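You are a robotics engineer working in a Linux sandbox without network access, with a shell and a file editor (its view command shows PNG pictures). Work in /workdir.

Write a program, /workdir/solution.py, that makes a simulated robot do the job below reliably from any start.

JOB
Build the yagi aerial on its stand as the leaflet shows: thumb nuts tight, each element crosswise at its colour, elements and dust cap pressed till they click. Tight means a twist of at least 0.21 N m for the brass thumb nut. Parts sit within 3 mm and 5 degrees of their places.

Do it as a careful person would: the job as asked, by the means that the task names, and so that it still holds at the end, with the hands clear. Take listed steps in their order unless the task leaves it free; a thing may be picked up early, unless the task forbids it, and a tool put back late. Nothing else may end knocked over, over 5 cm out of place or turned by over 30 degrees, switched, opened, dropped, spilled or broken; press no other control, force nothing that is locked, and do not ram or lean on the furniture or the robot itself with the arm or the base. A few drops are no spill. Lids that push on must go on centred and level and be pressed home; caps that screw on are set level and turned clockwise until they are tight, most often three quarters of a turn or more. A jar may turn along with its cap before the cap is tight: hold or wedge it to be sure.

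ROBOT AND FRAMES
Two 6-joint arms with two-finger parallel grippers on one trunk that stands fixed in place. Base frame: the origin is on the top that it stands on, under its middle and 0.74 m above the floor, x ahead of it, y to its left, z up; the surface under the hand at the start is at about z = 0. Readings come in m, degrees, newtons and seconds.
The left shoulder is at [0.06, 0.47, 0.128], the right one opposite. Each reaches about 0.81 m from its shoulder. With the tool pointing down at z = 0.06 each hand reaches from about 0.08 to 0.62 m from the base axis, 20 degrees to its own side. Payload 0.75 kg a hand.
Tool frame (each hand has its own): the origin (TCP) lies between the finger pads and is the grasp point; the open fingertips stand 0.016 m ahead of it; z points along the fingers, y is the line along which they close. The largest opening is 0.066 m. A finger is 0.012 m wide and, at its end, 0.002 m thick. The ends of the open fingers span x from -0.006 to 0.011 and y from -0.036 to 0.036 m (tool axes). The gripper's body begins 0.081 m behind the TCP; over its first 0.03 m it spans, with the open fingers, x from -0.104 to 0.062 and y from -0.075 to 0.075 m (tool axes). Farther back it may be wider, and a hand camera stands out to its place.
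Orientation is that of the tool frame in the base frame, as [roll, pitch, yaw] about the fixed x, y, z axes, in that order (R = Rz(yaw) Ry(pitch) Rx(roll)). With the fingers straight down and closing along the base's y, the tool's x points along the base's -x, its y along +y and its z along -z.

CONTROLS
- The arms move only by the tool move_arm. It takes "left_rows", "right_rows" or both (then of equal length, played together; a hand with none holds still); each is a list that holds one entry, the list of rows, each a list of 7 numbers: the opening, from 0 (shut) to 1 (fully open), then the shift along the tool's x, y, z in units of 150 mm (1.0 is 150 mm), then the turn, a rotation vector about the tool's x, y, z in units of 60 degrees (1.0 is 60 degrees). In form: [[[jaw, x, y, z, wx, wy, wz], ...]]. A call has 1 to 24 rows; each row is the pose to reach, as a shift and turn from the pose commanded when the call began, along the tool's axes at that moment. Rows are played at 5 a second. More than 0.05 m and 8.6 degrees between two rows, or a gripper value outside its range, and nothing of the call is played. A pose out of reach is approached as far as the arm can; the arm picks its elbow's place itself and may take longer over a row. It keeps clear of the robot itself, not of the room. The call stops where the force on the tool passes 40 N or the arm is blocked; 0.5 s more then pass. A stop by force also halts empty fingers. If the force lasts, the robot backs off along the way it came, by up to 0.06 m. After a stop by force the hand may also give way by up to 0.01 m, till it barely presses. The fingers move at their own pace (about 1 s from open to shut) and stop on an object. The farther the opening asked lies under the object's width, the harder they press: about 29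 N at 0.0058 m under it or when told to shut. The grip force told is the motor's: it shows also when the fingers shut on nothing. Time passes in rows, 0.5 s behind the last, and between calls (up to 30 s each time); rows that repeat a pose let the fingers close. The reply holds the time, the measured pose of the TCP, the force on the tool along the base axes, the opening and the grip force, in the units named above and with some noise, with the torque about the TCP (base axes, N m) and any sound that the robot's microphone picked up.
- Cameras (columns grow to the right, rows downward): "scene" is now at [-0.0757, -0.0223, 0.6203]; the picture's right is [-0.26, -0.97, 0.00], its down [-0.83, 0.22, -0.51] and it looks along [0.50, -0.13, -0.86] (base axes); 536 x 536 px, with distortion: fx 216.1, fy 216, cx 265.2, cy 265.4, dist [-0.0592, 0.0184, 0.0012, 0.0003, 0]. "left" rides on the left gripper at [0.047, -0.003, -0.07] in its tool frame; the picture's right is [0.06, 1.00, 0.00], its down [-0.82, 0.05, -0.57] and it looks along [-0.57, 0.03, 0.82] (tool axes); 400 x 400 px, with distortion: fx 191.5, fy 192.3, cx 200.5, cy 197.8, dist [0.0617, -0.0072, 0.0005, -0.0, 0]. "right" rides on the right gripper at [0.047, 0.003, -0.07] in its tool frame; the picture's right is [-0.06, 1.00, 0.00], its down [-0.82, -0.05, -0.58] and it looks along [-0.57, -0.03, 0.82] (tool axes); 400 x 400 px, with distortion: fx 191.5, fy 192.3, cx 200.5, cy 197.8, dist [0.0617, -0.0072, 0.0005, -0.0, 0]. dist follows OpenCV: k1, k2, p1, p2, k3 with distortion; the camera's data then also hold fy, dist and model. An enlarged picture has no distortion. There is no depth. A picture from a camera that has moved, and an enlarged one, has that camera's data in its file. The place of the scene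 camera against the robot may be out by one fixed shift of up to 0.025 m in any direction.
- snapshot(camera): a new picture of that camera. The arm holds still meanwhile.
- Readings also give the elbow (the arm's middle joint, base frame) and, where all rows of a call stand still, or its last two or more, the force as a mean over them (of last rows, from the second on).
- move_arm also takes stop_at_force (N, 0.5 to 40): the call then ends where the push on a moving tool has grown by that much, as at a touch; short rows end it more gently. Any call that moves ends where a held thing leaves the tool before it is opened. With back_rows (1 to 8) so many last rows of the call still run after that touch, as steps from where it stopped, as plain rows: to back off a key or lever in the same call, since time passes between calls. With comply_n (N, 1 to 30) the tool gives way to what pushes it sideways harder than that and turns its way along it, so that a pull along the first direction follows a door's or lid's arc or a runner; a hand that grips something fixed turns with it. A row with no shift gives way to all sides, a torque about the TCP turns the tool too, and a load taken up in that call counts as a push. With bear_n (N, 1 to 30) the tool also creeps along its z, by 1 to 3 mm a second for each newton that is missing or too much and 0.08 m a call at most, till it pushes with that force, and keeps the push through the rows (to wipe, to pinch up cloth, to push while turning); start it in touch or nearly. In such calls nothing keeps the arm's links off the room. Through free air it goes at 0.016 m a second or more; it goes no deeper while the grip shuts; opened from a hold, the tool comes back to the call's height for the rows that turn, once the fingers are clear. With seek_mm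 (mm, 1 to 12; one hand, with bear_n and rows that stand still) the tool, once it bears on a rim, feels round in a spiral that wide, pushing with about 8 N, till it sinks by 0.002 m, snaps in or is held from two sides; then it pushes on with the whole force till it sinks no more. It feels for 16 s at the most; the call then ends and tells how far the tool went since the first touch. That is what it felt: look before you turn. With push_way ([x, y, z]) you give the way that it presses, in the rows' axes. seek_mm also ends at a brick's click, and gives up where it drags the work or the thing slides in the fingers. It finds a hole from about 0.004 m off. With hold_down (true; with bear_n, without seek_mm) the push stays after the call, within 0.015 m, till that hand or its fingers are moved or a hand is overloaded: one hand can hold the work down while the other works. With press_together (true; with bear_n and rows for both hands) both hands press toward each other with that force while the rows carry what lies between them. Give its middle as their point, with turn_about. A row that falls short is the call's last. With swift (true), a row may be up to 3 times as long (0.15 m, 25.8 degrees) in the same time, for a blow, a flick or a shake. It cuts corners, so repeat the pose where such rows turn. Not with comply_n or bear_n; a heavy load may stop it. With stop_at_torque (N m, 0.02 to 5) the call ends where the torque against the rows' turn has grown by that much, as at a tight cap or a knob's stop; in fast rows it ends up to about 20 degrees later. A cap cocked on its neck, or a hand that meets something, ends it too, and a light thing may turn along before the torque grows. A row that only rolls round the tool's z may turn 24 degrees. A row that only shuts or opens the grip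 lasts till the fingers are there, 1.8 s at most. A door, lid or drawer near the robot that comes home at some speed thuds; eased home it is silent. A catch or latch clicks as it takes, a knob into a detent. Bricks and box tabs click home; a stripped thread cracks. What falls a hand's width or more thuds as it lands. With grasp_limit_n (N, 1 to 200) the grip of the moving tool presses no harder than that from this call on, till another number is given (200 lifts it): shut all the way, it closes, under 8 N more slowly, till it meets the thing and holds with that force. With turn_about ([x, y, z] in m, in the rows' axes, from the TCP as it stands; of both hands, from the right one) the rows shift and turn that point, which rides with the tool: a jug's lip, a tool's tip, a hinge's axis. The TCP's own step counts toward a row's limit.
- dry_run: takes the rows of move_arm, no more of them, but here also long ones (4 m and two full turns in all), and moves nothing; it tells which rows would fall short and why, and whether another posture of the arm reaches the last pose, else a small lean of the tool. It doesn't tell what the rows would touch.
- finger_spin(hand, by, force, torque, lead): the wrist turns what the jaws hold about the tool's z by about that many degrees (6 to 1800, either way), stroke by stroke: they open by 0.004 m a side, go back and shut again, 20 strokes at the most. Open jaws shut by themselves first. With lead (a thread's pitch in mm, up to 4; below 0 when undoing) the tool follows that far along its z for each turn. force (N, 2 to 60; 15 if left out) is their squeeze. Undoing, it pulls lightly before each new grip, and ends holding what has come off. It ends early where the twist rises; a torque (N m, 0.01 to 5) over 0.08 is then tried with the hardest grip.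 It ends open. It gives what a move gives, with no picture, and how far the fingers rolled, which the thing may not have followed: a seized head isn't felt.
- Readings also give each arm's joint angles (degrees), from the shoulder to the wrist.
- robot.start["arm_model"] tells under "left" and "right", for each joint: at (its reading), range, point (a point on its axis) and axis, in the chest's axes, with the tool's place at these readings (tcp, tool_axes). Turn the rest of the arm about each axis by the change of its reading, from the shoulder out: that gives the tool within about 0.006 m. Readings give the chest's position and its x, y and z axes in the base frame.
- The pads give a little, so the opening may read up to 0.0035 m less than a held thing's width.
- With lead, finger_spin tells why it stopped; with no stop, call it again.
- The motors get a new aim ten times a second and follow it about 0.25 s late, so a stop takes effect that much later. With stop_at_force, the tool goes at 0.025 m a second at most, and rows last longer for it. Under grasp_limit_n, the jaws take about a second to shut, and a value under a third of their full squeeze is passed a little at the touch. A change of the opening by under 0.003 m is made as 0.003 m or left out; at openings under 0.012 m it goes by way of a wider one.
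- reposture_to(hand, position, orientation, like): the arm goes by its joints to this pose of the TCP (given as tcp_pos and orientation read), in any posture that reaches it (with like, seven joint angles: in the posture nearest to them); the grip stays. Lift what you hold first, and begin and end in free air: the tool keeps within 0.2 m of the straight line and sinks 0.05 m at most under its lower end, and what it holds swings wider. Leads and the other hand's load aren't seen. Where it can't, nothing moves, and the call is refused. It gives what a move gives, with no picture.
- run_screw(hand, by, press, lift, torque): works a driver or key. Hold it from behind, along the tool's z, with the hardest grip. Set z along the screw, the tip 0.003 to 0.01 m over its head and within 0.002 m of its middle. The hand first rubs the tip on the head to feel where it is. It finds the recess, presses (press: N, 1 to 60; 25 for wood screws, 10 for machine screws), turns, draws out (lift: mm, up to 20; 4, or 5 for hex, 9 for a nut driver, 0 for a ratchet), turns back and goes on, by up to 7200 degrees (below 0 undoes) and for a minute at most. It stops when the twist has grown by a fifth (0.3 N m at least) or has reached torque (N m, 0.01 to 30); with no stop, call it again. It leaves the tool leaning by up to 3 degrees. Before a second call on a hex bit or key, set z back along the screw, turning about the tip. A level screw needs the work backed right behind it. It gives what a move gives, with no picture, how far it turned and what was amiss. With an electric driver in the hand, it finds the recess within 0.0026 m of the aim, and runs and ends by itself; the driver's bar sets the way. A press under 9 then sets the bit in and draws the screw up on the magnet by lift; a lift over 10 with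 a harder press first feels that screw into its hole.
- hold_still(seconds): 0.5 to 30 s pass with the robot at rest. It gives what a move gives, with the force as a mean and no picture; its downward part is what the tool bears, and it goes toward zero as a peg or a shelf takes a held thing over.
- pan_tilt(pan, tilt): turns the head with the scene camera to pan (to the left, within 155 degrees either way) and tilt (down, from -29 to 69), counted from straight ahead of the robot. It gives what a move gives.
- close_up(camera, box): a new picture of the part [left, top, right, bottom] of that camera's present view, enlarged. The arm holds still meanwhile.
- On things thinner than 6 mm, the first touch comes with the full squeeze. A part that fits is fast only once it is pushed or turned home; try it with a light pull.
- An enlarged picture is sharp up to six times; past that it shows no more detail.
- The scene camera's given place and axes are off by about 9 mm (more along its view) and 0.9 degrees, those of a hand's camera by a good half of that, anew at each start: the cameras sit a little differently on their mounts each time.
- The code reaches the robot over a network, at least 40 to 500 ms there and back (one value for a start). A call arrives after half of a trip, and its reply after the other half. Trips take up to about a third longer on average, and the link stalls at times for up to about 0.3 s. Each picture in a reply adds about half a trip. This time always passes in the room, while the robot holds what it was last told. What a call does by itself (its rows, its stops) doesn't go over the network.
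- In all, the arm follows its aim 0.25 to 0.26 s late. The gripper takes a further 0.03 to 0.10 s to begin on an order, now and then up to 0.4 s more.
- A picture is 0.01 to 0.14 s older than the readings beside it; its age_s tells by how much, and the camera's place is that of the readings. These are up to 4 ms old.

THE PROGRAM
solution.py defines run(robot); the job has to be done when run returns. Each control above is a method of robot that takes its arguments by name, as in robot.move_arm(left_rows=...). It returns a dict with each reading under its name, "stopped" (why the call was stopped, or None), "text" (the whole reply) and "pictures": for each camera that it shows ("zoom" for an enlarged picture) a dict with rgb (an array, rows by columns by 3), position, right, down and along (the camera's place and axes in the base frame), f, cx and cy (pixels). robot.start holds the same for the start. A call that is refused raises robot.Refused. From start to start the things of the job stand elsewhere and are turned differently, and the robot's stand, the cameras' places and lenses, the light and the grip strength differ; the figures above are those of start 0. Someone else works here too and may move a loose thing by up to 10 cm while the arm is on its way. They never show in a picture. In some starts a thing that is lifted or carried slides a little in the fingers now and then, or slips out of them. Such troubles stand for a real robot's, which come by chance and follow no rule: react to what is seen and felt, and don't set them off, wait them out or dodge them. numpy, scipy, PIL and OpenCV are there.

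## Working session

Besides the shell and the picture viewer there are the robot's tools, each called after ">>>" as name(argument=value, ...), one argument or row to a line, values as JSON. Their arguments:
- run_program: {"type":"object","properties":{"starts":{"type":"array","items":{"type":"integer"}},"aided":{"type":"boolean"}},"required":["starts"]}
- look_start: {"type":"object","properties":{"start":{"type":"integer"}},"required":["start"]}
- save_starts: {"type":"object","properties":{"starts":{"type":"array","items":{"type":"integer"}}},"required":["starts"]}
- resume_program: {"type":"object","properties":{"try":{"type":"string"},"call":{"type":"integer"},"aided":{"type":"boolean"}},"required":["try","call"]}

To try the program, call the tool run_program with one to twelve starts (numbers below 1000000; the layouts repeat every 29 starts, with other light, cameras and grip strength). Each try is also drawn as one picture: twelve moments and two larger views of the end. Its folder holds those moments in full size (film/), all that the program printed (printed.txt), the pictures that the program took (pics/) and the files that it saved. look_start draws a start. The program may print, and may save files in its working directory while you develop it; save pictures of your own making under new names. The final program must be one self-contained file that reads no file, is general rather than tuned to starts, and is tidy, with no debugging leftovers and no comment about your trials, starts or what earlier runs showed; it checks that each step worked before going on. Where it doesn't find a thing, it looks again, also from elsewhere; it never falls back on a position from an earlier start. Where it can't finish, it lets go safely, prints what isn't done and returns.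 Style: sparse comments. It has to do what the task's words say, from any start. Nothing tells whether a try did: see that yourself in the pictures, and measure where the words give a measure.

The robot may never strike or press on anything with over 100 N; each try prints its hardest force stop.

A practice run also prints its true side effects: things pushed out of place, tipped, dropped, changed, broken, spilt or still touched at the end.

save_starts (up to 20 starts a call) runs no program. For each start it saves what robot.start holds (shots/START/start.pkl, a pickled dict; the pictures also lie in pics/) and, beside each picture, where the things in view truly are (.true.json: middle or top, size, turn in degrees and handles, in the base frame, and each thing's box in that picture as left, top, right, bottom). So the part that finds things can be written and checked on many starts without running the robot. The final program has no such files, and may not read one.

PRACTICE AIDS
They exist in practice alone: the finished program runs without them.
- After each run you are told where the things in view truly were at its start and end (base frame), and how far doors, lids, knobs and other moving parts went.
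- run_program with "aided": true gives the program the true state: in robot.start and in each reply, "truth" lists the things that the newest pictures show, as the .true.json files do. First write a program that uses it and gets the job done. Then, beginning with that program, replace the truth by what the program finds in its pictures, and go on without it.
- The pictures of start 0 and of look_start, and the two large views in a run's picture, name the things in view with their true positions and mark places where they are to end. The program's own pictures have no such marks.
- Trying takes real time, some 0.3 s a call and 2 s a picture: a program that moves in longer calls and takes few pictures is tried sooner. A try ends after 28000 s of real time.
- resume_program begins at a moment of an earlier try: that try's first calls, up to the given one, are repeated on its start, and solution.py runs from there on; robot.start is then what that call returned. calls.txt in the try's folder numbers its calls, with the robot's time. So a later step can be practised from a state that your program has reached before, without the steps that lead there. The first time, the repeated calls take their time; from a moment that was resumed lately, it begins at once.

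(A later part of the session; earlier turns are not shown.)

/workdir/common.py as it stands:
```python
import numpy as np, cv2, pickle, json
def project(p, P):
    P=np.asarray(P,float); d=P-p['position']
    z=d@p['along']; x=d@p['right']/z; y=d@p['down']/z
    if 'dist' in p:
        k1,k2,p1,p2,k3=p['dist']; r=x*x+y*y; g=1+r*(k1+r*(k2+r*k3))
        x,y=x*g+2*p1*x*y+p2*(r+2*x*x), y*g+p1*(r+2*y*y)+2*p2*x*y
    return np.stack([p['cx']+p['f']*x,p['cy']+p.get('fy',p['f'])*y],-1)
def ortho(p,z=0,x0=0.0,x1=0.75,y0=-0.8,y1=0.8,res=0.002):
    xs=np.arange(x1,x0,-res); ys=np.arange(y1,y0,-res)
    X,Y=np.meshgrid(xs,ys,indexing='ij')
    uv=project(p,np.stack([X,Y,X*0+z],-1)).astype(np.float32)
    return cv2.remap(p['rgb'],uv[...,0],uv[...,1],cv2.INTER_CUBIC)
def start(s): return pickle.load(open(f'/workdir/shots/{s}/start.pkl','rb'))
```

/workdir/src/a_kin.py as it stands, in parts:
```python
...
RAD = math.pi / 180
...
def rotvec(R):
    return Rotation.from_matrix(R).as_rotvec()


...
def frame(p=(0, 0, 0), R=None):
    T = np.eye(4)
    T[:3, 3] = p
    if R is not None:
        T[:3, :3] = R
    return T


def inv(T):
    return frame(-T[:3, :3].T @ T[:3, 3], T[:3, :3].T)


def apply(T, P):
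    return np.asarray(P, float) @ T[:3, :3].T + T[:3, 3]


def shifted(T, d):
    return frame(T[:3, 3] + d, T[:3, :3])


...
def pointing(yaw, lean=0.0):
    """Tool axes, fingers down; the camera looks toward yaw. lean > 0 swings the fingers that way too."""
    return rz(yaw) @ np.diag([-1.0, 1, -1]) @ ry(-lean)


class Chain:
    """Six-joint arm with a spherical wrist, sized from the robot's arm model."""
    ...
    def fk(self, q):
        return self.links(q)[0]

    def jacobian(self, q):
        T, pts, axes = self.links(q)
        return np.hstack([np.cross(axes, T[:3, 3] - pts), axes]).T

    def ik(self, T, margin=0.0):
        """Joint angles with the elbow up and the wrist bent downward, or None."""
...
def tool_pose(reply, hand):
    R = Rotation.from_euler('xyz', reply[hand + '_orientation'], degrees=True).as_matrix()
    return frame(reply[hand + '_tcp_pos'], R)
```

>>> run_program(
  starts=[1],
)

```text
start 1: the program ran to its end; ended at 188 s after 250 calls; force stops 0; side effects: none; picture: runs/006_start1/film.png
truly, at the start (base frame, m): aerial boom middle [0.378, 0.154, 0.01], turned -93.0 degrees; brass thumb nut middle [0.59, 0.279, 0.008], turned -62.0 degrees; brass thumb nut middle [0.498, 0.361, 0.008], turned -172.0 degrees; black reflector middle [0.158, 0.598, 0.006], turned -76.0 degrees; white dipole middle [0.162, 0.323, 0.008], turned -70.0 degrees; red director middle [0.208, 0.415, 0.006], turned 176.0 degrees; red director middle [0.234, 0.693, 0.006], turned 52.0 degrees; red director middle [0.32, -0.168, 0.009], turned 89.0 degrees; yellow director middle [0.47, 0.429, 0.006], turned 30.0 degrees; yellow director middle [0.166, 0.137, 0.006], turned -71.0 degrees; yellow director middle [0.366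, -0.38, 0.006], turned 125.0 degrees; yellow director middle [0.208, -0.182, 0.006], turned -28.0 degrees; blue director middle [0.371, 0.616, 0.006], turned -164.0 degrees; blue director middle [0.395, -0.193, 0.006], turned 93.0 degrees; blue director middle [0.195, -0.432, 0.006], turned 70.0 degrees; blue director middle [0.401, -0.291, 0.006], turned 29.0 degrees
truly, at the end (base frame, m): aerial boom middle [0.378, 0.154, 0.01], turned -93.0 degrees; brass thumb nut middle [0.59, 0.279, 0.008], turned -62.0 degrees; brass thumb nut middle [0.498, 0.361, 0.008], turned -172.0 degrees; black reflector middle [0.158, 0.598, 0.006], turned -76.0 degrees; white dipole middle [0.162, 0.323, 0.008], turned -70.0 degrees; red director middle [0.208, 0.415, 0.006], turned 176.0 degrees; red director middle [0.234, 0.693, 0.006], turned 52.0 degrees; red director middle [0.32, -0.168, 0.009], turned 89.0 degrees; yellow director middle [0.47, 0.429, 0.006], turned 30.0 degrees; yellow director middle [0.166, 0.137, 0.006], turned -71.0 degrees; yellow director middle [0.366, -0.38, 0.006], turned 125.0 degrees; yellow director middle [0.208, -0.182, 0.006], turned -28.0 degrees; blue director middle [0.371, 0.616, 0.006], turned -164.0 degrees; blue director middle [0.395, -0.193, 0.006], turned 93.0 degrees; blue director middle [0.195, -0.432, 0.006], turned 70.0 degrees; blue director middle [0.401, -0.291, 0.006], turned 29.0 degrees
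0.2 ] [1.3, 2.2, 2.6] [-0.18, 0.21, -0.01]
j4 147.5 [ 0.36  0.57 -0.08 -0.77  0.48  0.25] [0.2, -0.5, 0.0] [-0.2, 0.18, -0.03]
j4 149.0 [ 0.3   0.63 -0.18 -0.71  0.14  0.19] [1.6, 2.2, 1.9] [-0.15, 0.22, -0.01]
j4 150.3 [ 0.31  0.62 -0.17 -0.71  0.54  0.2 ] [0.2, -0.7, 0.2] [-0.13, 0.13, 0.0]
j4 151.8 [ 0.31  0.54 -0.05 -0.73  0.04  0.6 ] [2.8, 2.6, 1.2] [-0.14, 0.18, 0.0]
j4 153.2 [ 0.31  0.67 -0.2  -0.71  0.02  0.59] [-1.0, -0.7, -1.2] [0.18, -0.15, -0.02]
j4 154.5 [ 0.32  0.66 -0.17 -0.75 -0.12  0.61] [-0.4, -0.6, 0.1] [0.17, -0.08, 0.0]
j4 156.0 [ 0.34  0.64 -0.16 -0.8  -0.23  0.65] [-0.8, -0.2, 0.1] [0.23, -0.14, -0.01]
j4 157.4 [ 0.33  0.62 -0.09 -0.76 -0.45  0.63] [2.3, 2.3, -0.1] [0.22, -0.07, -0.01]
j4 158.8 [ 0.3   0.63 -0.15 -0.77 -0.31  0.6 ] [1.1, 0.9, 0.5] [0.17, -0.08, 0.04]
j5 160.3 [ 0.32  0.63 -0.11 -0.75  0.01  0.31] [-2.4, -2.4, -1.4] [0.19, -0.13, 0.01]
j5 161.7 [ 0.32  0.62 -0.11 -0.72 -0.11  0.1 ] [3.3, 5.8, 2.9] [-0.18, 0.2, 0.01]
j5 163.1 [ 0.39  0.59 -0.09 -0.84  0.25  0.4 ] [-0.5, -1.5, 0.6] [-0.13, 0.14, 0.01]
j5 164.6 [ 0.34  0.59 -0.07 -0.73  0.03  0.02] [1.1, 1.8, 1.4] [-0.19, 0.21, -0.02]
j5 166.0 [ 0.33  0.64 -0.05 -0.79 -0.11  0.33] [3.0, 4.0, 2.3] [-0.15, 0.17, 0.04]
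j5 167.4 [ 0.34  0.63 -0.01 -0.65 -0.12  0.4 ] [-0.2, -0.8, -0.7] [0.02, -0.09, -0.01]
j5 168.8 [ 0.34  0.66 -0.12 -0.89  0.13  0.76] [-2.9, -4.4, -2.5] [0.21, -0.09, -0.08]
j5 170.2 [ 0.37  0.64 -0.11 -0.82  0.07  0.87] [0.8, 1.1, 1.2] [-0.09, 0.09, -0.05]
j5 171.6 [ 0.34  0.59  0.   -0.67 -0.12  0.31] [-0.7, 0.8, 0.6] [0.01, -0.08, 0.0]
j5 173.1 [ 0.31  0.61 -0.02 -0.92  0.06  0.64] [-3.8, -5.5, -2.4] [0.24, -0.07, -0.03]
j5 174.4 [ 0.33  0.66 -0.12 -0.92  0.1   1.06] [2.0, 2.8, 1.0] [-0.17, 0.19, -0.02]
j5 176.0 [ 0.31  0.64 -0.07 -0.76 -0.06  0.8 ] [2.1, 3.2, 1.5] [-0.15, 0.21, -0.02]
j5 177.3 [ 0.3   0.65 -0.04 -0.74 -0.24  0.59] [3.7, 4.4, 2.6] [-0.17, 0.18, -0.05]
j5 178.7 [ 0.34  0.65 -0.06 -0.77  0.27  0.83] [-3.2, -3.2, -0.8] [0.01, 0.03, -0.02]
j5 180.2 [ 0.32  0.64 -0.02 -0.78 -0.12  0.82] [0.9, 3.2, 1.1] [-0.17, 0.18, -0.03]
j5 181.6 [ 0.31  0.63  0.02 -0.78 -0.15  0.21] [2.0, 2.0, 1.4] [-0.13, 0.17, -0.04]
j5 183.1 [ 0.32  0.64  0.01 -0.8  -0.01  0.22] [-2.8, -4.5, -2.4] [0.18, -0.08, 0.01]
j5 184.5 [ 0.34  0.67 -0.06 -0.82  0.19  0.34] [-0.7, 0.1, -0.2] [-0.14, 0.19, -0.01]
j5 186.0 [ 0.34  0.67 -0.07 -0.81  0.2   0.34] [-0.9, -0.6, 0.0] [-0.18, 0.18, -0.02]
j5 187.4 [ 0.33  0.7  -0.12 -0.8   0.22  0.23] [-0.6, -0.3, -0.6] [-0.19, 0.16, -0.02]
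```

```bash
cd /workdir; python3 -c "import matplotlib; print(matplotlib.__version__)"; which gcc g++ cc; pip list 2>/dev/null | head -30; cat > t.py <<'EOF'
exec(open('src/a_kin.py').read())
import pickle
from common import *
np.set_printoptions(precision=2,suppress=True,linewidth=170)
L=pickle.load(open('runs/006_start1/log.pkl','rb'))
for l in L[:5]: print(l['tag'],(l['m']-l['q'])/RAD)
q0=L[0]['q']
for j in range(6):
    S=[l for l in L if l['tag']==f'j{j}']
    print(j,'cmd',np.array([l['q'][j]-q0[j] for l in S])/RAD)
    print(j,'mea',np.array([l['m'][j]-q0[j] for l in S])/RAD)
    print(j,'rd ',np.array([l['r']['right_joint angles'][[0,1,3,4,5,6][j]]-q0[j]/RAD for l in S]))
X=[]
for l in L:
    p=l['p']; C=frame(p['position'],np.c_[p['right'],p['down'],p['along']]); X.append(inv(tool_pose(l['r'],'right'))@C)
print(np.std([x[:3,3]*1e3 for x in X],0),np.std([rotvec(x[:3,:3])/RAD for x in X],0))
EOF
python3 t.py
```

```text
go [-0.27 -0.43  0.88 -0.73 -0.07  0.02]
hold [-0.13 -0.35  0.76 -0.71 -0.17  0.15]
hold [-0.07 -0.15  0.5  -0.77 -0.18  0.22]
hold [-0.05 -0.11  0.4  -0.77 -0.13  0.14]
hold [-0.05 -0.1   0.43 -0.77 -0.16  0.14]
0 cmd [ 0.25  0.5   0.75  1.    1.25  1.    0.75  0.5   0.25 -0.   -0.25 -0.5  -0.75 -1.   -1.25 -1.   -0.75 -0.5  -0.25 -0.  ]
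0 mea [ 0.16  0.5   0.75  0.96  1.21  1.21  1.15  0.78  0.52  0.4   0.18 -0.17 -0.38 -0.76 -0.97 -0.97 -0.73 -0.47 -0.21  0.03]
0 rd  [ 0.13  0.43  0.73  0.93  1.13  1.13  1.13  0.83  0.53  0.43  0.13 -0.17 -0.47 -0.77 -0.97 -0.97 -0.77 -0.47 -0.27  0.03]
1 cmd [ 0.25  0.5   0.75  1.    1.25  1.    0.75  0.5   0.25  0.   -0.25 -0.5  -0.75 -1.   -1.25 -1.   -0.75 -0.5  -0.25  0.  ]
1 mea [0.3  0.33 0.63 0.74 1.23 1.24 1.27 1.28 1.23 1.22 1.21 1.18 1.15 0.94 0.66 0.62 0.59 0.53 0.54 0.53]
1 rd  [0.33 0.33 0.63 0.73 1.23 1.23 1.23 1.23 1.23 1.23 1.23 1.13 1.13 0.93 0.63 0.63 0.53 0.53 0.53 0.53]
2 cmd [ 0.25  0.5   0.75  1.    1.25  1.    0.75  0.5   0.25 -0.   -0.25 -0.5  -0.75 -1.   -1.25 -1.   -0.75 -0.5  -0.25 -0.  ]
2 mea [ 0.32  0.34  0.62  0.75  1.13  1.16  1.07  0.78  0.37  0.28  0.24 -0.03 -0.53 -0.81 -1.22 -1.21 -1.02 -0.78 -0.65 -0.34]
2 rd  [ 0.31  0.41  0.61  0.71  1.11  1.21  1.11  0.71  0.41  0.21  0.21  0.01 -0.49 -0.79 -1.19 -1.19 -1.09 -0.79 -0.69 -0.29]
3 cmd [ 0.6  1.2  1.8  2.4  3.   2.4  1.8  1.2  0.6 -0.  -0.6 -1.2 -1.8 -2.4 -3.  -2.4 -1.8 -1.2 -0.6 -0. ]
3 mea [-0.58  0.14  0.43  1.34  2.14  1.91  1.4   0.74  0.14 -0.73 -1.1  -1.56 -2.07 -2.74 -3.48 -3.48 -2.59 -2.22 -1.93 -1.41]
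3 rd  [-0.5  0.2  0.4  1.3  2.2  1.9  1.4  0.8  0.2 -0.7 -1.1 -1.5 -2.1 -2.7 -3.5 -3.4 -2.5 -2.2 -1.9 -1.4]
4 cmd [ 0.4  0.8  1.2  1.6  2.   1.6  1.2  0.8  0.4  0.  -0.4 -0.8 -1.2 -1.6 -2.  -1.6 -1.2 -0.8 -0.4  0. ]
4 mea [ 0.32  0.62  0.89  1.23  1.45  1.88  1.93  1.    0.84  0.71 -0.21 -0.32 -1.06 -1.06 -1.96 -1.58 -1.32 -1.03 -0.85 -0.31]
4 rd  [ 0.36  0.66  0.86  1.26  1.56  1.96  1.96  1.06  0.86  0.76 -0.24 -0.24 -1.04 -1.04 -1.84 -1.54 -1.24 -0.94 -0.74 -0.24]
5 cmd [ 0.6  1.2  1.8  2.4  3.   2.4  1.8  1.2  0.6  0.  -0.6 -1.2 -1.8 -2.4 -3.  -2.4 -1.8 -1.2 -0.6  0. ]
5 mea [ 0.91  1.3   2.2   2.42  3.33  2.8   2.56  2.07  0.91  0.64  0.46 -0.4  -1.21 -1.57 -2.18 -2.19 -1.58 -0.86 -0.26  0.23]
5 rd  [ 0.83  1.23  2.13  2.33  3.23  2.73  2.53  1.93  0.83  0.63  0.43 -0.47 -1.27 -1.67 -2.27 -2.27 -1.67 -0.97 -0.37  0.13]
[0.22 0.2  0.19] [0.07 0.06 0.05]Traceback (most recent call last):
  File "<string>", line 1, in <module>
    import matplotlib; print(matplotlib.__version__)
    ^^^^^^^^^^^^^^^^^
ModuleNotFoundError: No module named 'matplotlib'
which: no gcc in (/usr/local/sbin:/usr/local/bin:/usr/sbin:/usr/bin:/sbin:/bin)
which: no g++ in (/usr/local/sbin:/usr/local/bin:/usr/sbin:/usr/bin:/sbin:/bin)
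which: no cc in (/usr/local/sbin:/usr/local/bin:/usr/sbin:/usr/bin:/sbin:/bin)
```

```bash
cd /workdir; cat > t.py <<'EOF'
exec(open('src/a_kin.py').read())
import pickle
from common import *
np.set_printoptions(precision=2,suppress=True,linewidth=170)
L=pickle.load(open('runs/006_start1/log.pkl','rb'))
d=start(1);c=Chain(d['arm_model']['right'],np.array(d['chest position']))
for l in L: l['tau']=c.jacobian(l['m']).T@np.r_[l['r']['right_wrist_force'],l['r']['right_torque']]
for l in L[:5]: print(l['tag'],(l['m']-l['q'])/RAD,l['tau'])
for j in range(6):
    S=[l for l in L if l['tag']==f'j{j}']
    print(j,'err',np.array([l['m'][j]-l['q'][j] for l in S])/RAD)
    print(j,'tau',np.array([l['tau'][j] for l in S]))
print('shoulder later',np.array([l['m'][1]-l['q'][1] for l in L[45::4]])/RAD, np.array([l['tau'][1] for l in L[45::4]]))
# true camera rotation from the pictures against the readings
def feats(p):
    g=cv2.cvtColor(p['rgb'],cv2.COLOR_RGB2GRAY); return g
def rays(p,uv):
    K=np.array([[p['f'],0,p['cx']],[0,p['fy'],p['cy']],[0,0,1]]); n=cv2.undistortPoints(uv.reshape(-1,1,2).astype(np.float64),K,p['dist']).reshape(-1,2)
    return np.c_[n,np.ones(len(n))]
def cam(p): return frame(p['position'],np.c_[p['right'],p['down'],p['along']])
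p0=L[4]['p']; g0=feats(p0)
cv2.imwrite('v/a.png',p0['rgb'][...,::-1])
mask=np.zeros_like(g0); mask[15:140,15:385]=255; mask[140:230,150:250]=255
pts=cv2.goodFeaturesToTrack(g0,100,0.02,5,mask=mask)
C0=cam(p0); r=rays(p0,pts)@C0[:3,:3].T; W=C0[:3,3]+r*((0.012-C0[2,3])/r[:,2])[:,None]
X=inv(tool_pose(L[4]['r'],'right'))@C0
for j in range(6):
    out=[]
    for l in [l for l in L if l['tag']==f'j{j}']:
        p=l['p']; q,s,e=cv2.calcOpticalFlowPyrLK(g0,feats(p),pts,None,winSize=(15,15))
        ok=(s[:,0]>0); n=rays(p,q)[ok,:2]
        m=c.ik(cam(p)@inv(X))
        def res(x):
            mm=m.copy(); mm[j]+=x[0]; P=apply(inv(c.fk(mm)@X),W[ok]); return ((P[:,:2]/P[:,2:]-n)*191).ravel()
        o=least_squares(res,[0.],loss='soft_l1',f_scale=.2); out.append((o.x[0]/RAD,np.median(np.abs(o.fun))))
    print(j,'true-read',np.array(out)[:,0],np.array(out)[:,1].mean().round(2))
EOF
python3 t.py
```

```text
go [-0.27 -0.43  0.88 -0.73 -0.07  0.02] [-0.08  0.3   2.69 -0.09  1.97 -0.03]
hold [-0.13 -0.35  0.76 -0.71 -0.17  0.15] [-0.03  0.32  2.42 -0.08  1.72 -0.05]
hold [-0.07 -0.15  0.5  -0.77 -0.18  0.22] [-0.31  0.93  3.24 -0.11  1.73 -0.02]
hold [-0.05 -0.11  0.4  -0.77 -0.13  0.14] [-0.3   0.19  1.73 -0.11  1.05 -0.01]
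hold [-0.05 -0.1   0.43 -0.77 -0.16  0.14] [-0.06  0.37  1.53  0.    0.82  0.  ]
0 err [-0.09  0.    0.   -0.04 -0.04  0.21  0.4   0.28  0.27  0.4   0.43  0.33  0.37  0.24  0.28  0.03  0.02  0.03  0.04  0.03]
0 tau [-0.35 -0.23 -0.18  0.15 -0.19  0.49  0.19  0.18 -0.2   0.06  0.11  0.18  0.03  0.02  0.22 -0.1  -0.36  0.01 -0.34  0.16]
1 err [ 0.05 -0.17 -0.12 -0.26 -0.02  0.24  0.52  0.78  0.98  1.22  1.46  1.68  1.9   1.94  1.91  1.62  1.34  1.03  0.79  0.53]
1 tau [-0.48 -1.47 -0.01 -0.78 -0.25  0.04 -0.83 -0.48  1.1   0.33  1.23  1.17  1.06  1.59  0.84  0.16  0.52  0.61  0.29  0.28]
2 err [ 0.07 -0.16 -0.13 -0.25 -0.12  0.16  0.32  0.28  0.12  0.28  0.49  0.47  0.22  0.19  0.03 -0.21 -0.27 -0.28 -0.4  -0.34]
2 tau [-2.36 -0.8  -1.76 -1.78 -2.39  0.88  2.52  2.96  2.75  3.19  1.46  1.65  2.55  2.74  2.1  -1.44  0.71 -2.24 -1.48 -2.08]
3 err [-1.18 -1.06 -1.37 -1.06 -0.86 -0.49 -0.4  -0.46 -0.46 -0.73 -0.5  -0.36 -0.27 -0.34 -0.48 -1.08 -0.79 -1.02 -1.33 -1.41]
3 tau [-0.44  0.   -0.08 -0.13 -0.    0.3   0.1   0.22  0.23  0.19  0.    0.23  0.21  0.26  0.04 -0.2   0.07  0.02 -0.23 -0.11]
4 err [-0.08 -0.18 -0.31 -0.37 -0.55  0.28  0.73  0.2   0.44  0.71  0.19  0.48  0.14  0.54  0.04  0.02 -0.12 -0.23 -0.45 -0.31]
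4 tau [-0.15 -0.26 -0.96 -0.07 -0.62  1.34  1.32  0.12  0.27  1.44 -0.24  0.33 -0.3   0.27 -0.53 -0.   -0.04 -0.15 -0.86 -0.46]
5 err [0.31 0.1  0.4  0.02 0.33 0.4  0.76 0.87 0.31 0.64 1.06 0.8  0.59 0.83 0.82 0.21 0.22 0.34 0.34 0.23]
5 tau [-0.01 -0.01 -0.01  0.02 -0.04  0.01  0.08  0.05  0.    0.03  0.02  0.02  0.05  0.02  0.03  0.04 -0.01  0.01  0.02  0.02]
shoulder later [0.5  0.51 0.55 0.52 0.51 0.56 0.53 0.61 0.57 0.58 0.58 0.59 0.55 0.63 0.66 0.63 0.64 0.59 0.65 0.64] [-0.93 -1.08  1.01  0.91  0.18 -0.92 -0.77  0.35  0.59 -0.11  0.19 -0.67 -0.34 -0.57 -0.23  0.37 -0.77 -0.31 -0.88  0.84]
0 true-read [ 0.01  0.04  0.07  0.07  0.1   0.1   0.11  0.06  0.05  0.02 -0.   -0.02 -0.03 -0.05 -0.07 -0.08 -0.09 -0.04 -0.03  0.01] 0.16
1 true-read [-0.   -0.1   0.03  0.04  0.06  0.03  0.1   0.08  0.05  0.08  0.08  0.11  0.1   0.07  0.03 -0.   -0.01  0.06  0.05  0.03] 0.18
2 true-read [-0.01 -0.    0.05  0.04  0.08  0.09  0.07  0.05  0.08  0.03  0.01  0.01 -0.07 -0.04 -0.09 -0.1  -0.08 -0.05 -0.08 -0.05] 0.18
3 true-read [ 0.04  0.09  0.1   0.15  0.21  0.16  0.16  0.12  0.07  0.03  0.01  0.   -0.02 -0.06 -0.15 -0.12 -0.02 -0.07 -0.01  0.02] 0.21
4 true-read [-0.04 -0.    0.06  0.06  0.06  0.07  0.06  0.04  0.01 -0.   -0.05 -0.04 -0.11 -0.11 -0.11 -0.09 -0.15 -0.1  -0.05 -0.06] 0.22
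5 true-read [-0.14 -0.06 -0.12 -0.14 -0.13 -0.13 -0.14 -0.13 -0.04 -0.01  0.01 -0.04  0.2   0.14  0.07  0.11  0.04  0.08 -0.01  0.03] 0.28
```

```bash
cd /workdir; cat > src/xbase.py <<'EOF'
import pickle,sys
np.set_printoptions(precision=2,suppress=True,linewidth=170)
class X:
    def __init__(s,robot,h):
        s.robot=robot; s.h=h; s.c=Chain(robot.start['arm_model'][h],np.array(robot.start['chest position'])); s.cmd=tool_pose(robot.start,h); s.jaw=1; s.log=[]; s.f=open(f'log_{h}.txt','w')
    def play(s,Ts,**kw):
        for i in range(0,len(Ts),24):
            I=inv(s.cmd); rows=[]
            for T in Ts[i:i+24]:
                D=I@T; rows.append([s.jaw]+[float(v) for v in np.r_[D[:3,3]/.15,rotvec(D[:3,:3])/RAD/60]])
            r=s.robot.move_arm(**{s.h+'_rows':[rows]},**kw); s.cmd=Ts[i:i+24][-1]
        s.r=r
        return r
    def goq(s,q,n=None,**kw):
        q0=s.c.ik(s.cmd); n=n or int(np.abs(q-q0).max()/RAD/3.5)+1
        return s.play([s.c.fk(q0+(q-q0)*k/n) for k in range(1,n+1)],**kw)
    def go(s,T,**kw): return s.goq(s.c.ik(T),**kw)
    def rec(s,tag,r,pic=False,ref=None):
        h=s.h;c=s.c
        q=c.ik(s.cmd) if ref is None else ref; m=c.ik(tool_pose(r,h))
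        p=s.robot.snapshot(camera=h)['pictures'][h] if pic else None
        F=r.get(h+'_mean force',r[h+'_wrist_force'])
        tau=c.jacobian(m).T@np.r_[F,r[h+'_torque']]
        s.log.append(dict(tag=tag,q=q,m=m,r={k:v for k,v in r.items() if k not in('text','pictures')},p=p))
        print(tag,r['clock'],'dq',(m-q)/RAD,'dx',np.round((c.fk(m)-c.fk(q))[:3,3]*1e3,1),'tau',np.round(tau[:5],1),np.round(F,1),r['stopped'] or '',file=s.f,flush=True)
        return m
    def zoom(s,box,cam=None):
        return s.robot.close_up(camera=cam or s.h,box=[int(b) for b in box])['pictures']['zoom']
    def save(s): pickle.dump(s.log,open(f'log_{s.h}.pkl','wb'))
EOF
cat > src/x1.py <<'EOF'
def run(robot):
    a=X(robot,'right');c=a.c
    q0=c.ik(frame([.3,-.12,.13],pointing(20*RAD)))
    a.rec('go',a.goq(q0))
    q=q0.copy()
    for d in (-1,-1,-1,1,1,1):
        q[1]+=d*RAD; a.rec(f'sh{d}',a.goq(q))
        for t in (.5,2,6): a.rec('  hold',robot.hold_still(seconds=t))
    a.rec('rows',a.play([a.cmd]*10))
    for rep in range(3):
        q[1]+=(-1)**rep*2*RAD
        amp=np.array([1,3,1.5,2,1.5,1.5])*RAD
        a.rec('dither',a.play([c.fk(q+amp*s) for s in (0,1,1,-.75,-.75,.5,.5,-.3,-.3,.15,.15,0,0)]))
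        a.rec('  hold',robot.hold_still(seconds=1))
    a.jaw=0
    a.go(frame([.2,-.05,.1],pointing(20*RAD)))
    for z in (.05,.035,.03,.025,.02,.015,.01,.005,0,-.005,-.01,-.005,0,.005,.01,.02,.03):
        r=a.go(frame([.2,-.05,z],pointing(20*RAD)))
        a.rec(f'z{z}',r)
        if r['stopped']: break
        a.rec('  hold',robot.hold_still(seconds=1),pic=True)
    a.save()
EOF
cat src/a_kin.py src/xbase.py src/x1.py > solution.py
```

```text
(no output)
```

>>> run_program(
  starts=[1],
  aided=true,
)

```text
start 1: the program crashed; ended at 79 s after 27 calls; force stops 0; side effects: none; picture: runs/007_start1/film.png
truly, at the start (base frame, m): aerial boom middle [0.378, 0.154, 0.01], turned -93.0 degrees; brass thumb nut middle [0.59, 0.279, 0.008], turned -62.0 degrees; brass thumb nut middle [0.498, 0.361, 0.008], turned -172.0 degrees; black reflector middle [0.158, 0.598, 0.006], turned -76.0 degrees; white dipole middle [0.162, 0.323, 0.008], turned -70.0 degrees; red director middle [0.208, 0.415, 0.006], turned 176.0 degrees; red director middle [0.234, 0.693, 0.006], turned 52.0 degrees; red director middle [0.32, -0.168, 0.009], turned 89.0 degrees; yellow director middle [0.47, 0.429, 0.006], turned 30.0 degrees; yellow director middle [0.166, 0.137, 0.006], turned -71.0 degrees; yellow director middle [0.366, -0.38, 0.006], turned 125.0 degrees; yellow director middle [0.208, -0.182, 0.006], turned -28.0 degrees; blue director middle [0.371, 0.616, 0.006], turned -164.0 degrees; blue director middle [0.395, -0.193, 0.006], turned 93.0 degrees; blue director middle [0.195, -0.432, 0.006], turned 70.0 degrees; blue director middle [0.401, -0.291, 0.006], turned 29.0 degrees
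truly, at the end (base frame, m): aerial boom middle [0.378, 0.154, 0.01], turned -93.0 degrees; brass thumb nut middle [0.59, 0.279, 0.008], turned -62.0 degrees; brass thumb nut middle [0.498, 0.361, 0.008], turned -172.0 degrees; black reflector middle [0.158, 0.598, 0.006], turned -76.0 degrees; white dipole middle [0.162, 0.323, 0.008], turned -70.0 degrees; red director middle [0.208, 0.415, 0.006], turned 176.0 degrees; red director middle [0.234, 0.693, 0.006], turned 52.0 degrees; red director middle [0.32, -0.168, 0.009], turned 89.0 degrees; yellow director middle [0.47, 0.429, 0.006], turned 30.0 degrees; yellow director middle [0.166, 0.137, 0.006], turned -71.0 degrees; yellow director middle [0.366, -0.38, 0.006], turned 125.0 degrees; yellow director middle [0.208, -0.182, 0.006], turned -28.0 degrees; blue director middle [0.371, 0.616, 0.006], turned -164.0 degrees; blue director middle [0.395, -0.193, 0.006], turned 93.0 degrees; blue director middle [0.195, -0.432, 0.006], turned 70.0 degrees; blue director middle [0.401, -0.291, 0.006], turned 29.0 degrees
Traceback (most recent call last):
  File "solution.py", line 180, in run
    a.rec('dither',a.play([c.fk(q+amp*s) for s in (0,1,1,-.75,-.75,.5,.5,-.3,-.3,.15,.15,0,0)]))
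                   ~~~~~~^^^^^^^^^^^^^^^^^^^^^^^^^^^^^^^^^^^^^^^^^^^^^^^^^^^^^^^^^^^^^^^^^^^^^^
  File "solution.py", line 149, in play
    r=s.robot.move_arm(**{s.h+'_rows':[rows]},**kw); s.cmd=Ts[i:i+24][-1]
Refused: row 4 steps farther than a row can; nothing moved
```

```bash
cd /workdir; cat $(ls -d runs/* | tail -1)/log_right.txt
```

```text
go 3.9 dq [ 0.04 -0.19  0.66 -0.92  0.18  0.47] dx [ 0.2 -4.7 -1.9] tau [-0.1  0.4  3.   0.   2.2] [-5.3 -8.1 -0.5] 
sh-1 4.9 dq [ 0.16  0.82  0.52 -0.87  0.02  0.48] dx [ 0.1 -3.  -8.7] tau [-0.3  1.5  1.8 -0.1  0.6] [-1.  -2.7 -3.3] 
  hold 6.2 dq [ 0.21  0.8   0.49 -0.93 -0.01  0.55] dx [ 0.1 -2.7 -8.4] tau [-0.1  0.8  1.   0.   0.5] [-0.5 -1.4 -1.4] 
  hold 9.0 dq [ 0.25  0.81  0.4  -0.99 -0.    0.6 ] dx [ 0.3 -2.3 -8. ] tau [-0.2  0.7  0.8 -0.   0.3] [-0.1 -1.  -1.3] 
  hold 15.8 dq [ 0.28  0.78  0.29 -0.97 -0.    0.63] dx [ 0.3 -1.7 -7.2] tau [-0.1  0.4  0.3 -0.   0.1] [ 0.3 -0.2 -0.8] 
sh-1 16.8 dq [ 0.26  1.73  0.31 -0.89 -0.04  0.49] dx [  0.3  -1.4 -14.4] tau [-0.   1.7 -0.2 -0.1 -1. ] [ 2.7  3.9 -4.1] 
  hold 18.1 dq [ 0.23  1.72  0.24 -0.89  0.05  0.45] dx [  0.5  -1.5 -13.9] tau [ 0.3  1.1 -0.5  0.1 -1. ] [ 2.1  4.2 -2.9] 
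  hold 21.0 dq [ 0.2   1.64  0.21 -0.86  0.01  0.51] dx [  0.8  -1.4 -13.2] tau [ 0.1  0.9 -0.6  0.  -1. ] [ 2.3  3.9 -2.3] 
  hold 27.8 dq [ 0.17  1.54  0.06 -0.84  0.12  0.47] dx [  1.1  -1.2 -11.7] tau [ 0.2  0.8 -0.7  0.  -1. ] [ 2.2  4.  -2. ] 
sh-1 28.8 dq [ 0.17  1.91  0.19 -0.81 -0.01  0.46] dx [  1.1  -1.  -15.1] tau [-0.2  1.5 -0.4 -0.2 -1. ] [ 3.4  3.9 -3.3] 
  hold 30.1 dq [ 0.18  1.91  0.1  -0.81  0.08  0.47] dx [  1.1  -0.9 -14.6] tau [ 0.1  1.3 -0.5 -0.  -1.1] [ 2.8  4.3 -3.1] 
  hold 32.9 dq [ 0.19  1.78  0.1  -0.79  0.06  0.47] dx [  1.   -0.8 -13.7] tau [ 0.1  1.1 -0.6 -0.1 -1. ] [ 2.8  4.2 -2.5] 
  hold 39.7 dq [ 0.18  1.57  0.1  -0.82  0.06  0.47] dx [  1.1  -0.9 -12.1] tau [ 0.1  0.7 -1.2 -0.  -1.3] [ 3.4  5.2 -1.5] 
sh1 40.6 dq [ 0.13  0.54  0.13 -0.74  0.    0.4 ] dx [ 1.  -1.2 -4.6] tau [ 0.1 -0.  -1.   0.1 -0.6] [1.9 3.  0.5] 
  hold 41.9 dq [ 0.14  0.53  0.14 -0.74  0.    0.41] dx [ 0.9 -1.2 -4.6] tau [-0.1 -0.2 -0.8 -0.  -0.4] [1.6 2.  1. ] 
  hold 44.7 dq [ 0.19  0.54  0.14 -0.82  0.05  0.48] dx [ 0.8 -1.3 -4.7] tau [-0.  -0.2 -0.7  0.  -0.4] [1.4 1.9 0.7] 
  hold 51.5 dq [ 0.18  0.53  0.16 -0.82  0.04  0.47] dx [ 0.8 -1.4 -4.7] tau [-0.  -0.1 -0.5  0.  -0.3] [1.  1.4 0.4] 
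sh1 52.6 dq [ 0.18 -0.27  0.24 -0.79 -0.02  0.47] dx [ 0.5 -1.6  0.8] tau [-0.2  0.5  2.5 -0.   1.4] [-4.3 -6.8 -1.9] 
  hold 53.9 dq [ 0.15 -0.08  0.17 -0.77  0.21  0.43] dx [ 0.4 -2.1 -0.3] tau [0.  0.5 2.7 0.  1.5] [-5.  -7.2 -2. ] 
  hold 56.6 dq [ 0.16 -0.02  0.08 -0.77  0.26  0.45] dx [ 0.5 -1.8 -0.2] tau [0.  0.3 2.2 0.  1.3] [-4.3 -6.1 -1.3] 
  hold 63.4 dq [ 0.17  0.06 -0.04 -0.77  0.29  0.45] dx [ 0.7 -1.4 -0.2] tau [-0.1  0.1  1.5  0.   0.9] [-3.  -4.5 -0.6] 
sh1 64.4 dq [ 0.18 -0.11  0.01 -0.83  0.19  0.48] dx [ 0.8 -1.4  0.8] tau [-0.3 -0.1  1.2 -0.1  1.1] [-2.  -4.   0.8] 
  hold 65.7 dq [ 0.18 -0.08 -0.   -0.83  0.17  0.48] dx [ 0.9 -1.3  0.6] tau [ 0.  -0.5  0.9  0.   1. ] [-2.4 -3.4  1.6] 
  hold 68.5 dq [ 0.18 -0.02 -0.02 -0.83  0.13  0.49] dx [ 1.  -1.1  0.3] tau [ 0.  -0.4  0.8  0.   0.9] [-2.2 -3.1  1.3] 
  hold 75.3 dq [ 0.21  0.06  0.08 -0.85  0.09  0.52] dx [ 0.7 -1.3 -0.8] tau [-0.  -0.8 -0.5 -0.   0.1] [0.2 0.3 2.2] 
rows 78.2 dq [ 0.21  0.07  0.12 -0.85  0.04  0.52] dx [ 0.7 -1.3 -1.1] tau [ 0.  -0.6 -0.2 -0.   0.2] [-0.3 -0.4  1.6] 
```

```bash
cd /workdir; cat > src/x1.py <<'EOF'
def run(robot):
    a=X(robot,'right');c=a.c
    q0=c.ik(frame([.3,-.12,.13],pointing(20*RAD)))
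    a.rec('go',a.goq(q0))
    q=q0.copy()
    for rep in range(4):
        q[1]+=(-1)**rep*2*RAD
        amp=np.array([.7,2.4,-1,1.5,1,1.5])*RAD
        a.rec('dither',a.play([c.fk(q+amp*s) for s in (0,1,1,-.75,-.75,.5,.5,-.3,-.3,.15,.15,0,0)]))
        a.rec('  hold',robot.hold_still(seconds=1))
    a.jaw=0
    a.go(frame([.2,-.05,.1],pointing(20*RAD)))
    for z in (.05,.035,.03,.025,.02,.015,.01,.005,0,-.005,-.01,-.015,-.02,-.03,-.04,-.02,-.01,0,.01,.02,.03,.04):
        r=a.go(frame([.2,-.05,z],pointing(20*RAD)))
        a.rec(f'z{z}',r,pic=True)
        if r['stopped']: print(r['text']); break
    a.save()
EOF
cat src/a_kin.py src/xbase.py src/x1.py > solution.py
```

```text
(no output)
```

>>> run_program(
  starts=[1],
  aided=true,
)

```text
start 1: the program ran to its end; ended at 41 s after 30 calls; force stops 1, the hardest at 48 N; side effects: none; picture: runs/008_start1/film.png
truly, at the start (base frame, m): aerial boom middle [0.378, 0.154, 0.01], turned -93.0 degrees; brass thumb nut middle [0.59, 0.279, 0.008], turned -62.0 degrees; brass thumb nut middle [0.498, 0.361, 0.008], turned -172.0 degrees; black reflector middle [0.158, 0.598, 0.006], turned -76.0 degrees; white dipole middle [0.162, 0.323, 0.008], turned -70.0 degrees; red director middle [0.208, 0.415, 0.006], turned 176.0 degrees; red director middle [0.234, 0.693, 0.006], turned 52.0 degrees; red director middle [0.32, -0.168, 0.009], turned 89.0 degrees; yellow director middle [0.47, 0.429, 0.006], turned 30.0 degrees; yellow director middle [0.166, 0.137, 0.006], turned -71.0 degrees; yellow director middle [0.366, -0.38, 0.006], turned 125.0 degrees; yellow director middle [0.208, -0.182, 0.006], turned -28.0 degrees; blue director middle [0.371, 0.616, 0.006], turned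 -164.0 degrees; blue director middle [0.395, -0.193, 0.006], turned 93.0 degrees; blue director middle [0.195, -0.432, 0.006], turned 70.0 degrees; blue director middle [0.401, -0.291, 0.006], turned 29.0 degrees
truly, at the end (base frame, m): aerial boom middle [0.378, 0.154, 0.01], turned -93.0 degrees; brass thumb nut middle [0.59, 0.279, 0.008], turned -62.0 degrees; brass thumb nut middle [0.498, 0.361, 0.008], turned -172.0 degrees; black reflector middle [0.158, 0.598, 0.006], turned -76.0 degrees; white dipole middle [0.162, 0.323, 0.008], turned -70.0 degrees; red director middle [0.208, 0.415, 0.006], turned 176.0 degrees; red director middle [0.234, 0.693, 0.006], turned 52.0 degrees; yellow director middle [0.47, 0.429, 0.006], turned 30.0 degrees; yellow director middle [0.166, 0.137, 0.006], turned -71.0 degrees; yellow director middle [0.208, -0.182, 0.006], turned -28.0 degrees; blue director middle [0.371, 0.616, 0.006], turned -164.0 degrees; blue director middle [0.395, -0.193, 0.006], turned 93.0 degrees; blue director middle [0.195, -0.432, 0.006], turned 70.0 degrees; blue director middle [0.401, -0.291, 0.006], turned 29.0 degrees; orange dust cap middle [0.461, 0.603, 0.007], turned 154.0 degrees; right element block middle [0.29, -0.295, 0.01], turned -90.0 degrees
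clock: 40.7
left_tcp_pos: [0.2909, 0.3018, 0.3521]
left_orientation: [179.7, -0.4, -179.9]
left_wrist_force: [-1.1, 0.9, 0.1]
left_torque: [0.01, -0.03, 0.02]
left_gripper_width: 0.066
left_finger_force: 0.0
left_joint angles: [36.1, -9.0, 0.0, 75.8, 0.0, 113.7, 36.1]
left_elbow: [0.07, 0.4631, 0.4339]
right_tcp_pos: [0.2043, -0.0523, 0.0175]
right_orientation: [-179.6, 0.8, -159.6]
right_wrist_force: [0.7, -3.0, 3.6]
right_torque: [0.03, 0.05, 0.04]
right_gripper_width: 0.0094
right_finger_force: 0.0
right_joint angles: [71.3, 25.8, 0.0, 95.3, -0.9, 58.7, 51.3]
right_elbow: [0.119, -0.2951, 0.3721]
right joints allow a turn about the tool's z of: [120.0, -220.0]
chest position: [0.0, -0.0001, 0.1281]
chest axes: [[1.0, 0.0, 0.0], [0.0, 1.0, 0.0], [0.0, 0.0, 1.0]]
head pan, tilt: [7.6, 51.4]
stops so far: 1, the hardest at 48 N
stopped in row 1 (right hand): the force on the tool passed its limit at 48 N (the readings are from after the stop); the commanded pose is now the measured one
```

```bash
cd /workdir; cat $(ls -d runs/* | tail -1)/log_right.txt
```

```text
go 3.9 dq [ 0.04 -0.19  0.66 -0.92  0.18  0.47] dx [ 0.2 -4.7 -1.9] tau [-0.1  0.4  3.   0.   2.2] [-5.3 -8.1 -0.5] 
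dither 7.3 dq [ 0.18  0.72  0.17 -0.8   0.14  0.45] dx [ 0.3 -2.  -6.1] tau [-0.4  1.4  2.3 -0.1  0.9] [-2.4 -4.9 -3.4] 
  hold 9.1 dq [ 0.21  0.71  0.12 -0.86  0.12  0.5 ] dx [ 0.4 -1.7 -5.8] tau [-0.1  0.9  2.1  0.   0.9] [-2.9 -4.8 -2.4] 
dither 12.5 dq [ 0.25  0.86  0.21 -0.73  0.18  0.32] dx [-0.4 -1.7 -7.4] tau [ 0.   0.4  0.2 -0.1  0.1] [ 0.1  0.3 -0.7] 
  hold 14.2 dq [ 0.24  0.86  0.17 -0.73  0.22  0.31] dx [-0.3 -1.7 -7.2] tau [ 0.2  0.6  0.2  0.  -0. ] [-0.1  0.9 -1. ] 
dither 17.6 dq [ 0.18  0.69  0.23 -0.79  0.11  0.65] dx [ 0.1 -2.1 -6.2] tau [-0.4  1.5  2.5 -0.1  1. ] [-2.5 -5.2 -3.6] 
  hold 19.4 dq [ 0.18  0.62  0.26 -0.77  0.    0.65] dx [ 0.2 -1.9 -5.9] tau [-0.1  0.9  1.7  0.   0.7] [-2.2 -3.6 -2.1] 
dither 22.8 dq [ 0.25  0.88  0.09 -0.78  0.2   0.54] dx [ 0.  -1.4 -6.9] tau [-0.2  0.7  1.  -0.1  0.2] [-0.8 -2.2 -2.1] 
  hold 24.6 dq [ 0.25  0.78  0.16 -0.76  0.08  0.54] dx [-0.  -1.3 -6.6] tau [-0.1  0.6  0.9 -0.   0.2] [-0.8 -1.6 -2. ] 
z0.05 27.8 dq [-0.04  0.01 -0.35 -0.85  0.5   0.13] dx [ 2.9 -0.7  1.6] tau [ 0.1 -1.3 -1.3 -0.  -0.1] [0.5 1.9 3.2] 
z0.035 29.2 dq [-0.04  0.06 -0.49 -0.86  0.59  0.06] dx [ 3.1 -0.2  1.8] tau [ 0.3 -1.9 -1.7  0.1 -0.2] [0.1 2.4 4.3] 
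z0.03 30.6 dq [-0.01  0.16 -0.5  -0.87  0.5   0.11] dx [2.9 0.1 1.1] tau [ 0.5 -1.7 -1.4  0.1 -0.1] [-0.4  2.   3.9] 
z0.025 31.9 dq [-0.04  0.02 -0.29 -0.81  0.35  0.06] dx [ 2.8 -0.4  1.2] tau [-0.  -1.7 -1.4  0.  -0.1] [0.6 1.7 4. ] 
z0.02 33.3 dq [-0.03  0.09 -0.35 -0.88  0.42  0.12] dx [ 2.9 -0.4  0.9] tau [ 0.1 -1.8 -1.4  0.  -0.1] [0.3 1.7 4.1] 
z0.015 34.7 dq [-0.05 -0.02 -0.5  -0.82  0.6   0.07] dx [3.  0.1 2.4] tau [ 0.  -4.5 -2.8 -0.1  0.1] [ 0.5  1.  10.5] 
z0.01 36.1 dq [-0.04 -0.6  -0.59 -0.84  1.13  0.09] dx [ 3.  -0.   7.3] tau [ 0.3 -7.4 -4.4  0.1  0.3] [-0.2  1.1 17.5] 
z0.005 37.6 dq [-0.03 -1.27 -0.57 -0.88  1.5   0.12] dx [ 3.   0.  12.4] tau [ 0.3 -9.9 -4.1  0.1  1.6] [-2.1 -4.4 25. ] 
z0 39.0 dq [-0.04 -1.93 -0.56 -0.82  1.93  0.08] dx [ 2.9 -0.1 17.4] tau [  0.4 -13.   -4.7   0.2   2.5] [-3.5 -8.  33.4] 
z-0.005 40.7 dq [-0.23 -2.52 -0.69 -1.02  3.02 -0.1 ] dx [ 4.3 -2.3 22.5] tau [-0.7 -1.3 -0.  -0.3  0.5] [ 0.7 -3.   3.6] stopped in row 1 (right hand): the force on the tool passed its limit at 48 N (the readings are from after the stop); the commanded pose is now the measured one
```

```bash
cd /workdir; cat >> src/xbase.py <<'EOF'
def cam_of(p): return frame(p['position'],np.c_[p['right'],p['down'],p['along']])
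def proj(p,P):
    d=apply(inv(cam_of(p)),P); x=d[...,0]/d[...,2]; y=d[...,1]/d[...,2]
    if 'dist' in p:
        k1,k2,p1,p2,k3=p['dist']; r=x*x+y*y; g=1+r*(k1+r*(k2+r*k3)); x,y=x*g,y*g
    return np.stack([p['cx']+p['f']*x,p['cy']+p.get('fy',p['f'])*y],-1)
EOF
cat > src/x1.py <<'EOF'
def run(robot):
    A={h:X(robot,h) for h in('left','right')}
    out=[]
    def view(h,name,P,yaw,lean,dist,size):
        a=A[h]; R=pointing(yaw*RAD,lean*RAD); p=robot.start['pictures'][h]
        XC=inv(tool_pose(robot.start,h))@cam_of(p)
        T=frame([0,0,0],R); T[:3,3]=np.array(P)-apply(T@XC,np.array([0,-.5,1])*dist)
        if a.c.ik(T) is None or T[2,3]<.045: print('no',name,T[2,3]); return
        if np.linalg.norm(a.cmd[:2,3]-T[:2,3])>.08 and a.cmd[2,3]<.1: a.go(shifted(a.cmd,[0,0,.06]))
        a.go(shifted(T,[0,0,.02])); r=a.go(T); r=robot.hold_still(seconds=.5)
        s=robot.snapshot(camera=h)['pictures'][h]
        uv=proj(s,np.array(P)); 
        b=np.clip(uv-size/2,0,400-size)
        z=a.zoom([*b,*(b+size)])
        out.append(dict(name=name,h=h,s=s,z=z,r={k:v for k,v in r.items() if k not in('text','pictures')}))
    for y,l in((0,0),(60,20)):
        view('left','white',[.162,.323,.008],y-40,l,.11,150)
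    for y,l in((0,0),(60,20)):
        view('left','red',[.208,.415,.008],y-40,l,.11,150)
    view('left','black',[.158+.0,.598,.008],30,0,.11,150)
    view('left','cap',[.461,.603,.008],0,0,.11,90)
    view('left','nut',[.498,.361,.008],0,0,.11,120)
    view('left','nut',[.498,.361,.008],0,30,.11,120)
    view('left','boom',[.388,.34,.02],0,0,.12,200)
    view('left','boom',[.385,.24,.02],-90,30,.12,170)
    view('left','stud',[.3,.33,.04],0,30,.15,170)
    view('left','stud',[.3,.33,.04],-90,20,.15,170)
    a=A['left']; a.go(frame([.45,.45,.12],pointing(0)))
    for j in (1,.6,.3,0):
        a.jaw=j; a.play([a.cmd]); r=robot.hold_still(seconds=.5)
        out.append(dict(name='jaw',h='left',s=robot.snapshot(camera='left')['pictures']['left'],z=a.zoom([110,100,290,280]),r={k:v for k,v in r.items() if k not in('text','pictures')}))
    pickle.dump(out,open('out.pkl','wb'))
EOF
cat src/a_kin.py src/xbase.py src/x1.py > solution.py
```

```text
(no output)
```

>>> run_program(
  starts=[1],
  aided=true,
)

```text
start 1: the program ran to its end; ended at 145 s after 92 calls; force stops 0; side effects: none; picture: runs/009_start1/film.png
truly, at the start (base frame, m): aerial boom middle [0.378, 0.154, 0.01], turned -93.0 degrees; brass thumb nut middle [0.59, 0.279, 0.008], turned -62.0 degrees; brass thumb nut middle [0.498, 0.361, 0.008], turned -172.0 degrees; black reflector middle [0.158, 0.598, 0.006], turned -76.0 degrees; white dipole middle [0.162, 0.323, 0.008], turned -70.0 degrees; red director middle [0.208, 0.415, 0.006], turned 176.0 degrees; red director middle [0.234, 0.693, 0.006], turned 52.0 degrees; red director middle [0.32, -0.168, 0.009], turned 89.0 degrees; yellow director middle [0.47, 0.429, 0.006], turned 30.0 degrees; yellow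 director middle [0.166, 0.137, 0.006], turned -71.0 degrees; yellow director middle [0.366, -0.38, 0.006], turned 125.0 degrees; yellow director middle [0.208, -0.182, 0.006], turned -28.0 degrees; blue director middle [0.371, 0.616, 0.006], turned -164.0 degrees; blue director middle [0.395, -0.193, 0.006], turned 93.0 degrees; blue director middle [0.195, -0.432, 0.006], turned 70.0 degrees; blue director middle [0.401, -0.291, 0.006], turned 29.0 degrees
truly, at the end (base frame, m): aerial boom middle [0.378, 0.154, 0.01], turned -93.0 degrees; brass thumb nut middle [0.59, 0.279, 0.008], turned -62.0 degrees; brass thumb nut middle [0.498, 0.361, 0.008], turned -172.0 degrees; black reflector middle [0.158, 0.598, 0.006], turned -76.0 degrees; white dipole middle [0.187, 0.239, 0.008], turned -72.0 degrees; red director middle [0.208, 0.415, 0.006], turned 176.0 degrees; red director middle [0.234, 0.693, 0.006], turned 52.0 degrees; red director middle [0.32, -0.168, 0.009], turned 89.0 degrees; yellow director middle [0.47, 0.429, 0.006], turned 30.0 degrees; yellow director middle [0.166, 0.137, 0.006], turned -71.0 degrees; yellow director middle [0.366, -0.38, 0.006], turned 125.0 degrees; yellow director middle [0.208, -0.182, 0.006], turned -28.0 degrees; blue director middle [0.371, 0.616, 0.006], turned -164.0 degrees; blue director middle [0.395, -0.193, 0.006], turned 93.0 degrees; blue director middle [0.195, -0.432, 0.006], turned 70.0 degrees; blue director middle [0.401, -0.291, 0.006], turned 29.0 degrees
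```

```bash
cd /workdir; cat >> common.py <<'EOF'
from PIL import Image
import glob
def tile(ims,cols,out='v/a.png',size=None):
    ims=[np.ascontiguousarray(i if i.ndim==3 else np.dstack([i]*3)) for i in ims]
    if size: ims=[cv2.resize(i,(size,int(size*i.shape[0]/i.shape[1])),interpolation=cv2.INTER_AREA if size<i.shape[1] else cv2.INTER_CUBIC) for i in ims]
    h=max(i.shape[0] for i in ims); w=max(i.shape[1] for i in ims)
    M=np.zeros((h*((len(ims)+cols-1)//cols),w*cols,3),np.uint8)
    for k,i in enumerate(ims): M[k//cols*h:k//cols*h+i.shape[0],k%cols*w:k%cols*w+i.shape[1]]=i
    Image.fromarray(M).save('/workdir/'+out)
def last(): return sorted(glob.glob('/workdir/runs/*'))[-1]
np.set_printoptions(precision=2,suppress=True,linewidth=170)
EOF
python3 -c "
from common import *
o=pickle.load(open(last()+'/out.pkl','rb'))
print(last(),[x['name'] for x in o])
tile([x['z']['rgb'] for x in o],4)"
```

```text
/workdir/runs/009_start1 ['white', 'white', 'red', 'red', 'black', 'cap', 'nut', 'nut', 'boom', 'boom', 'stud', 'stud', 'jaw', 'jaw', 'jaw', 'jaw']
```

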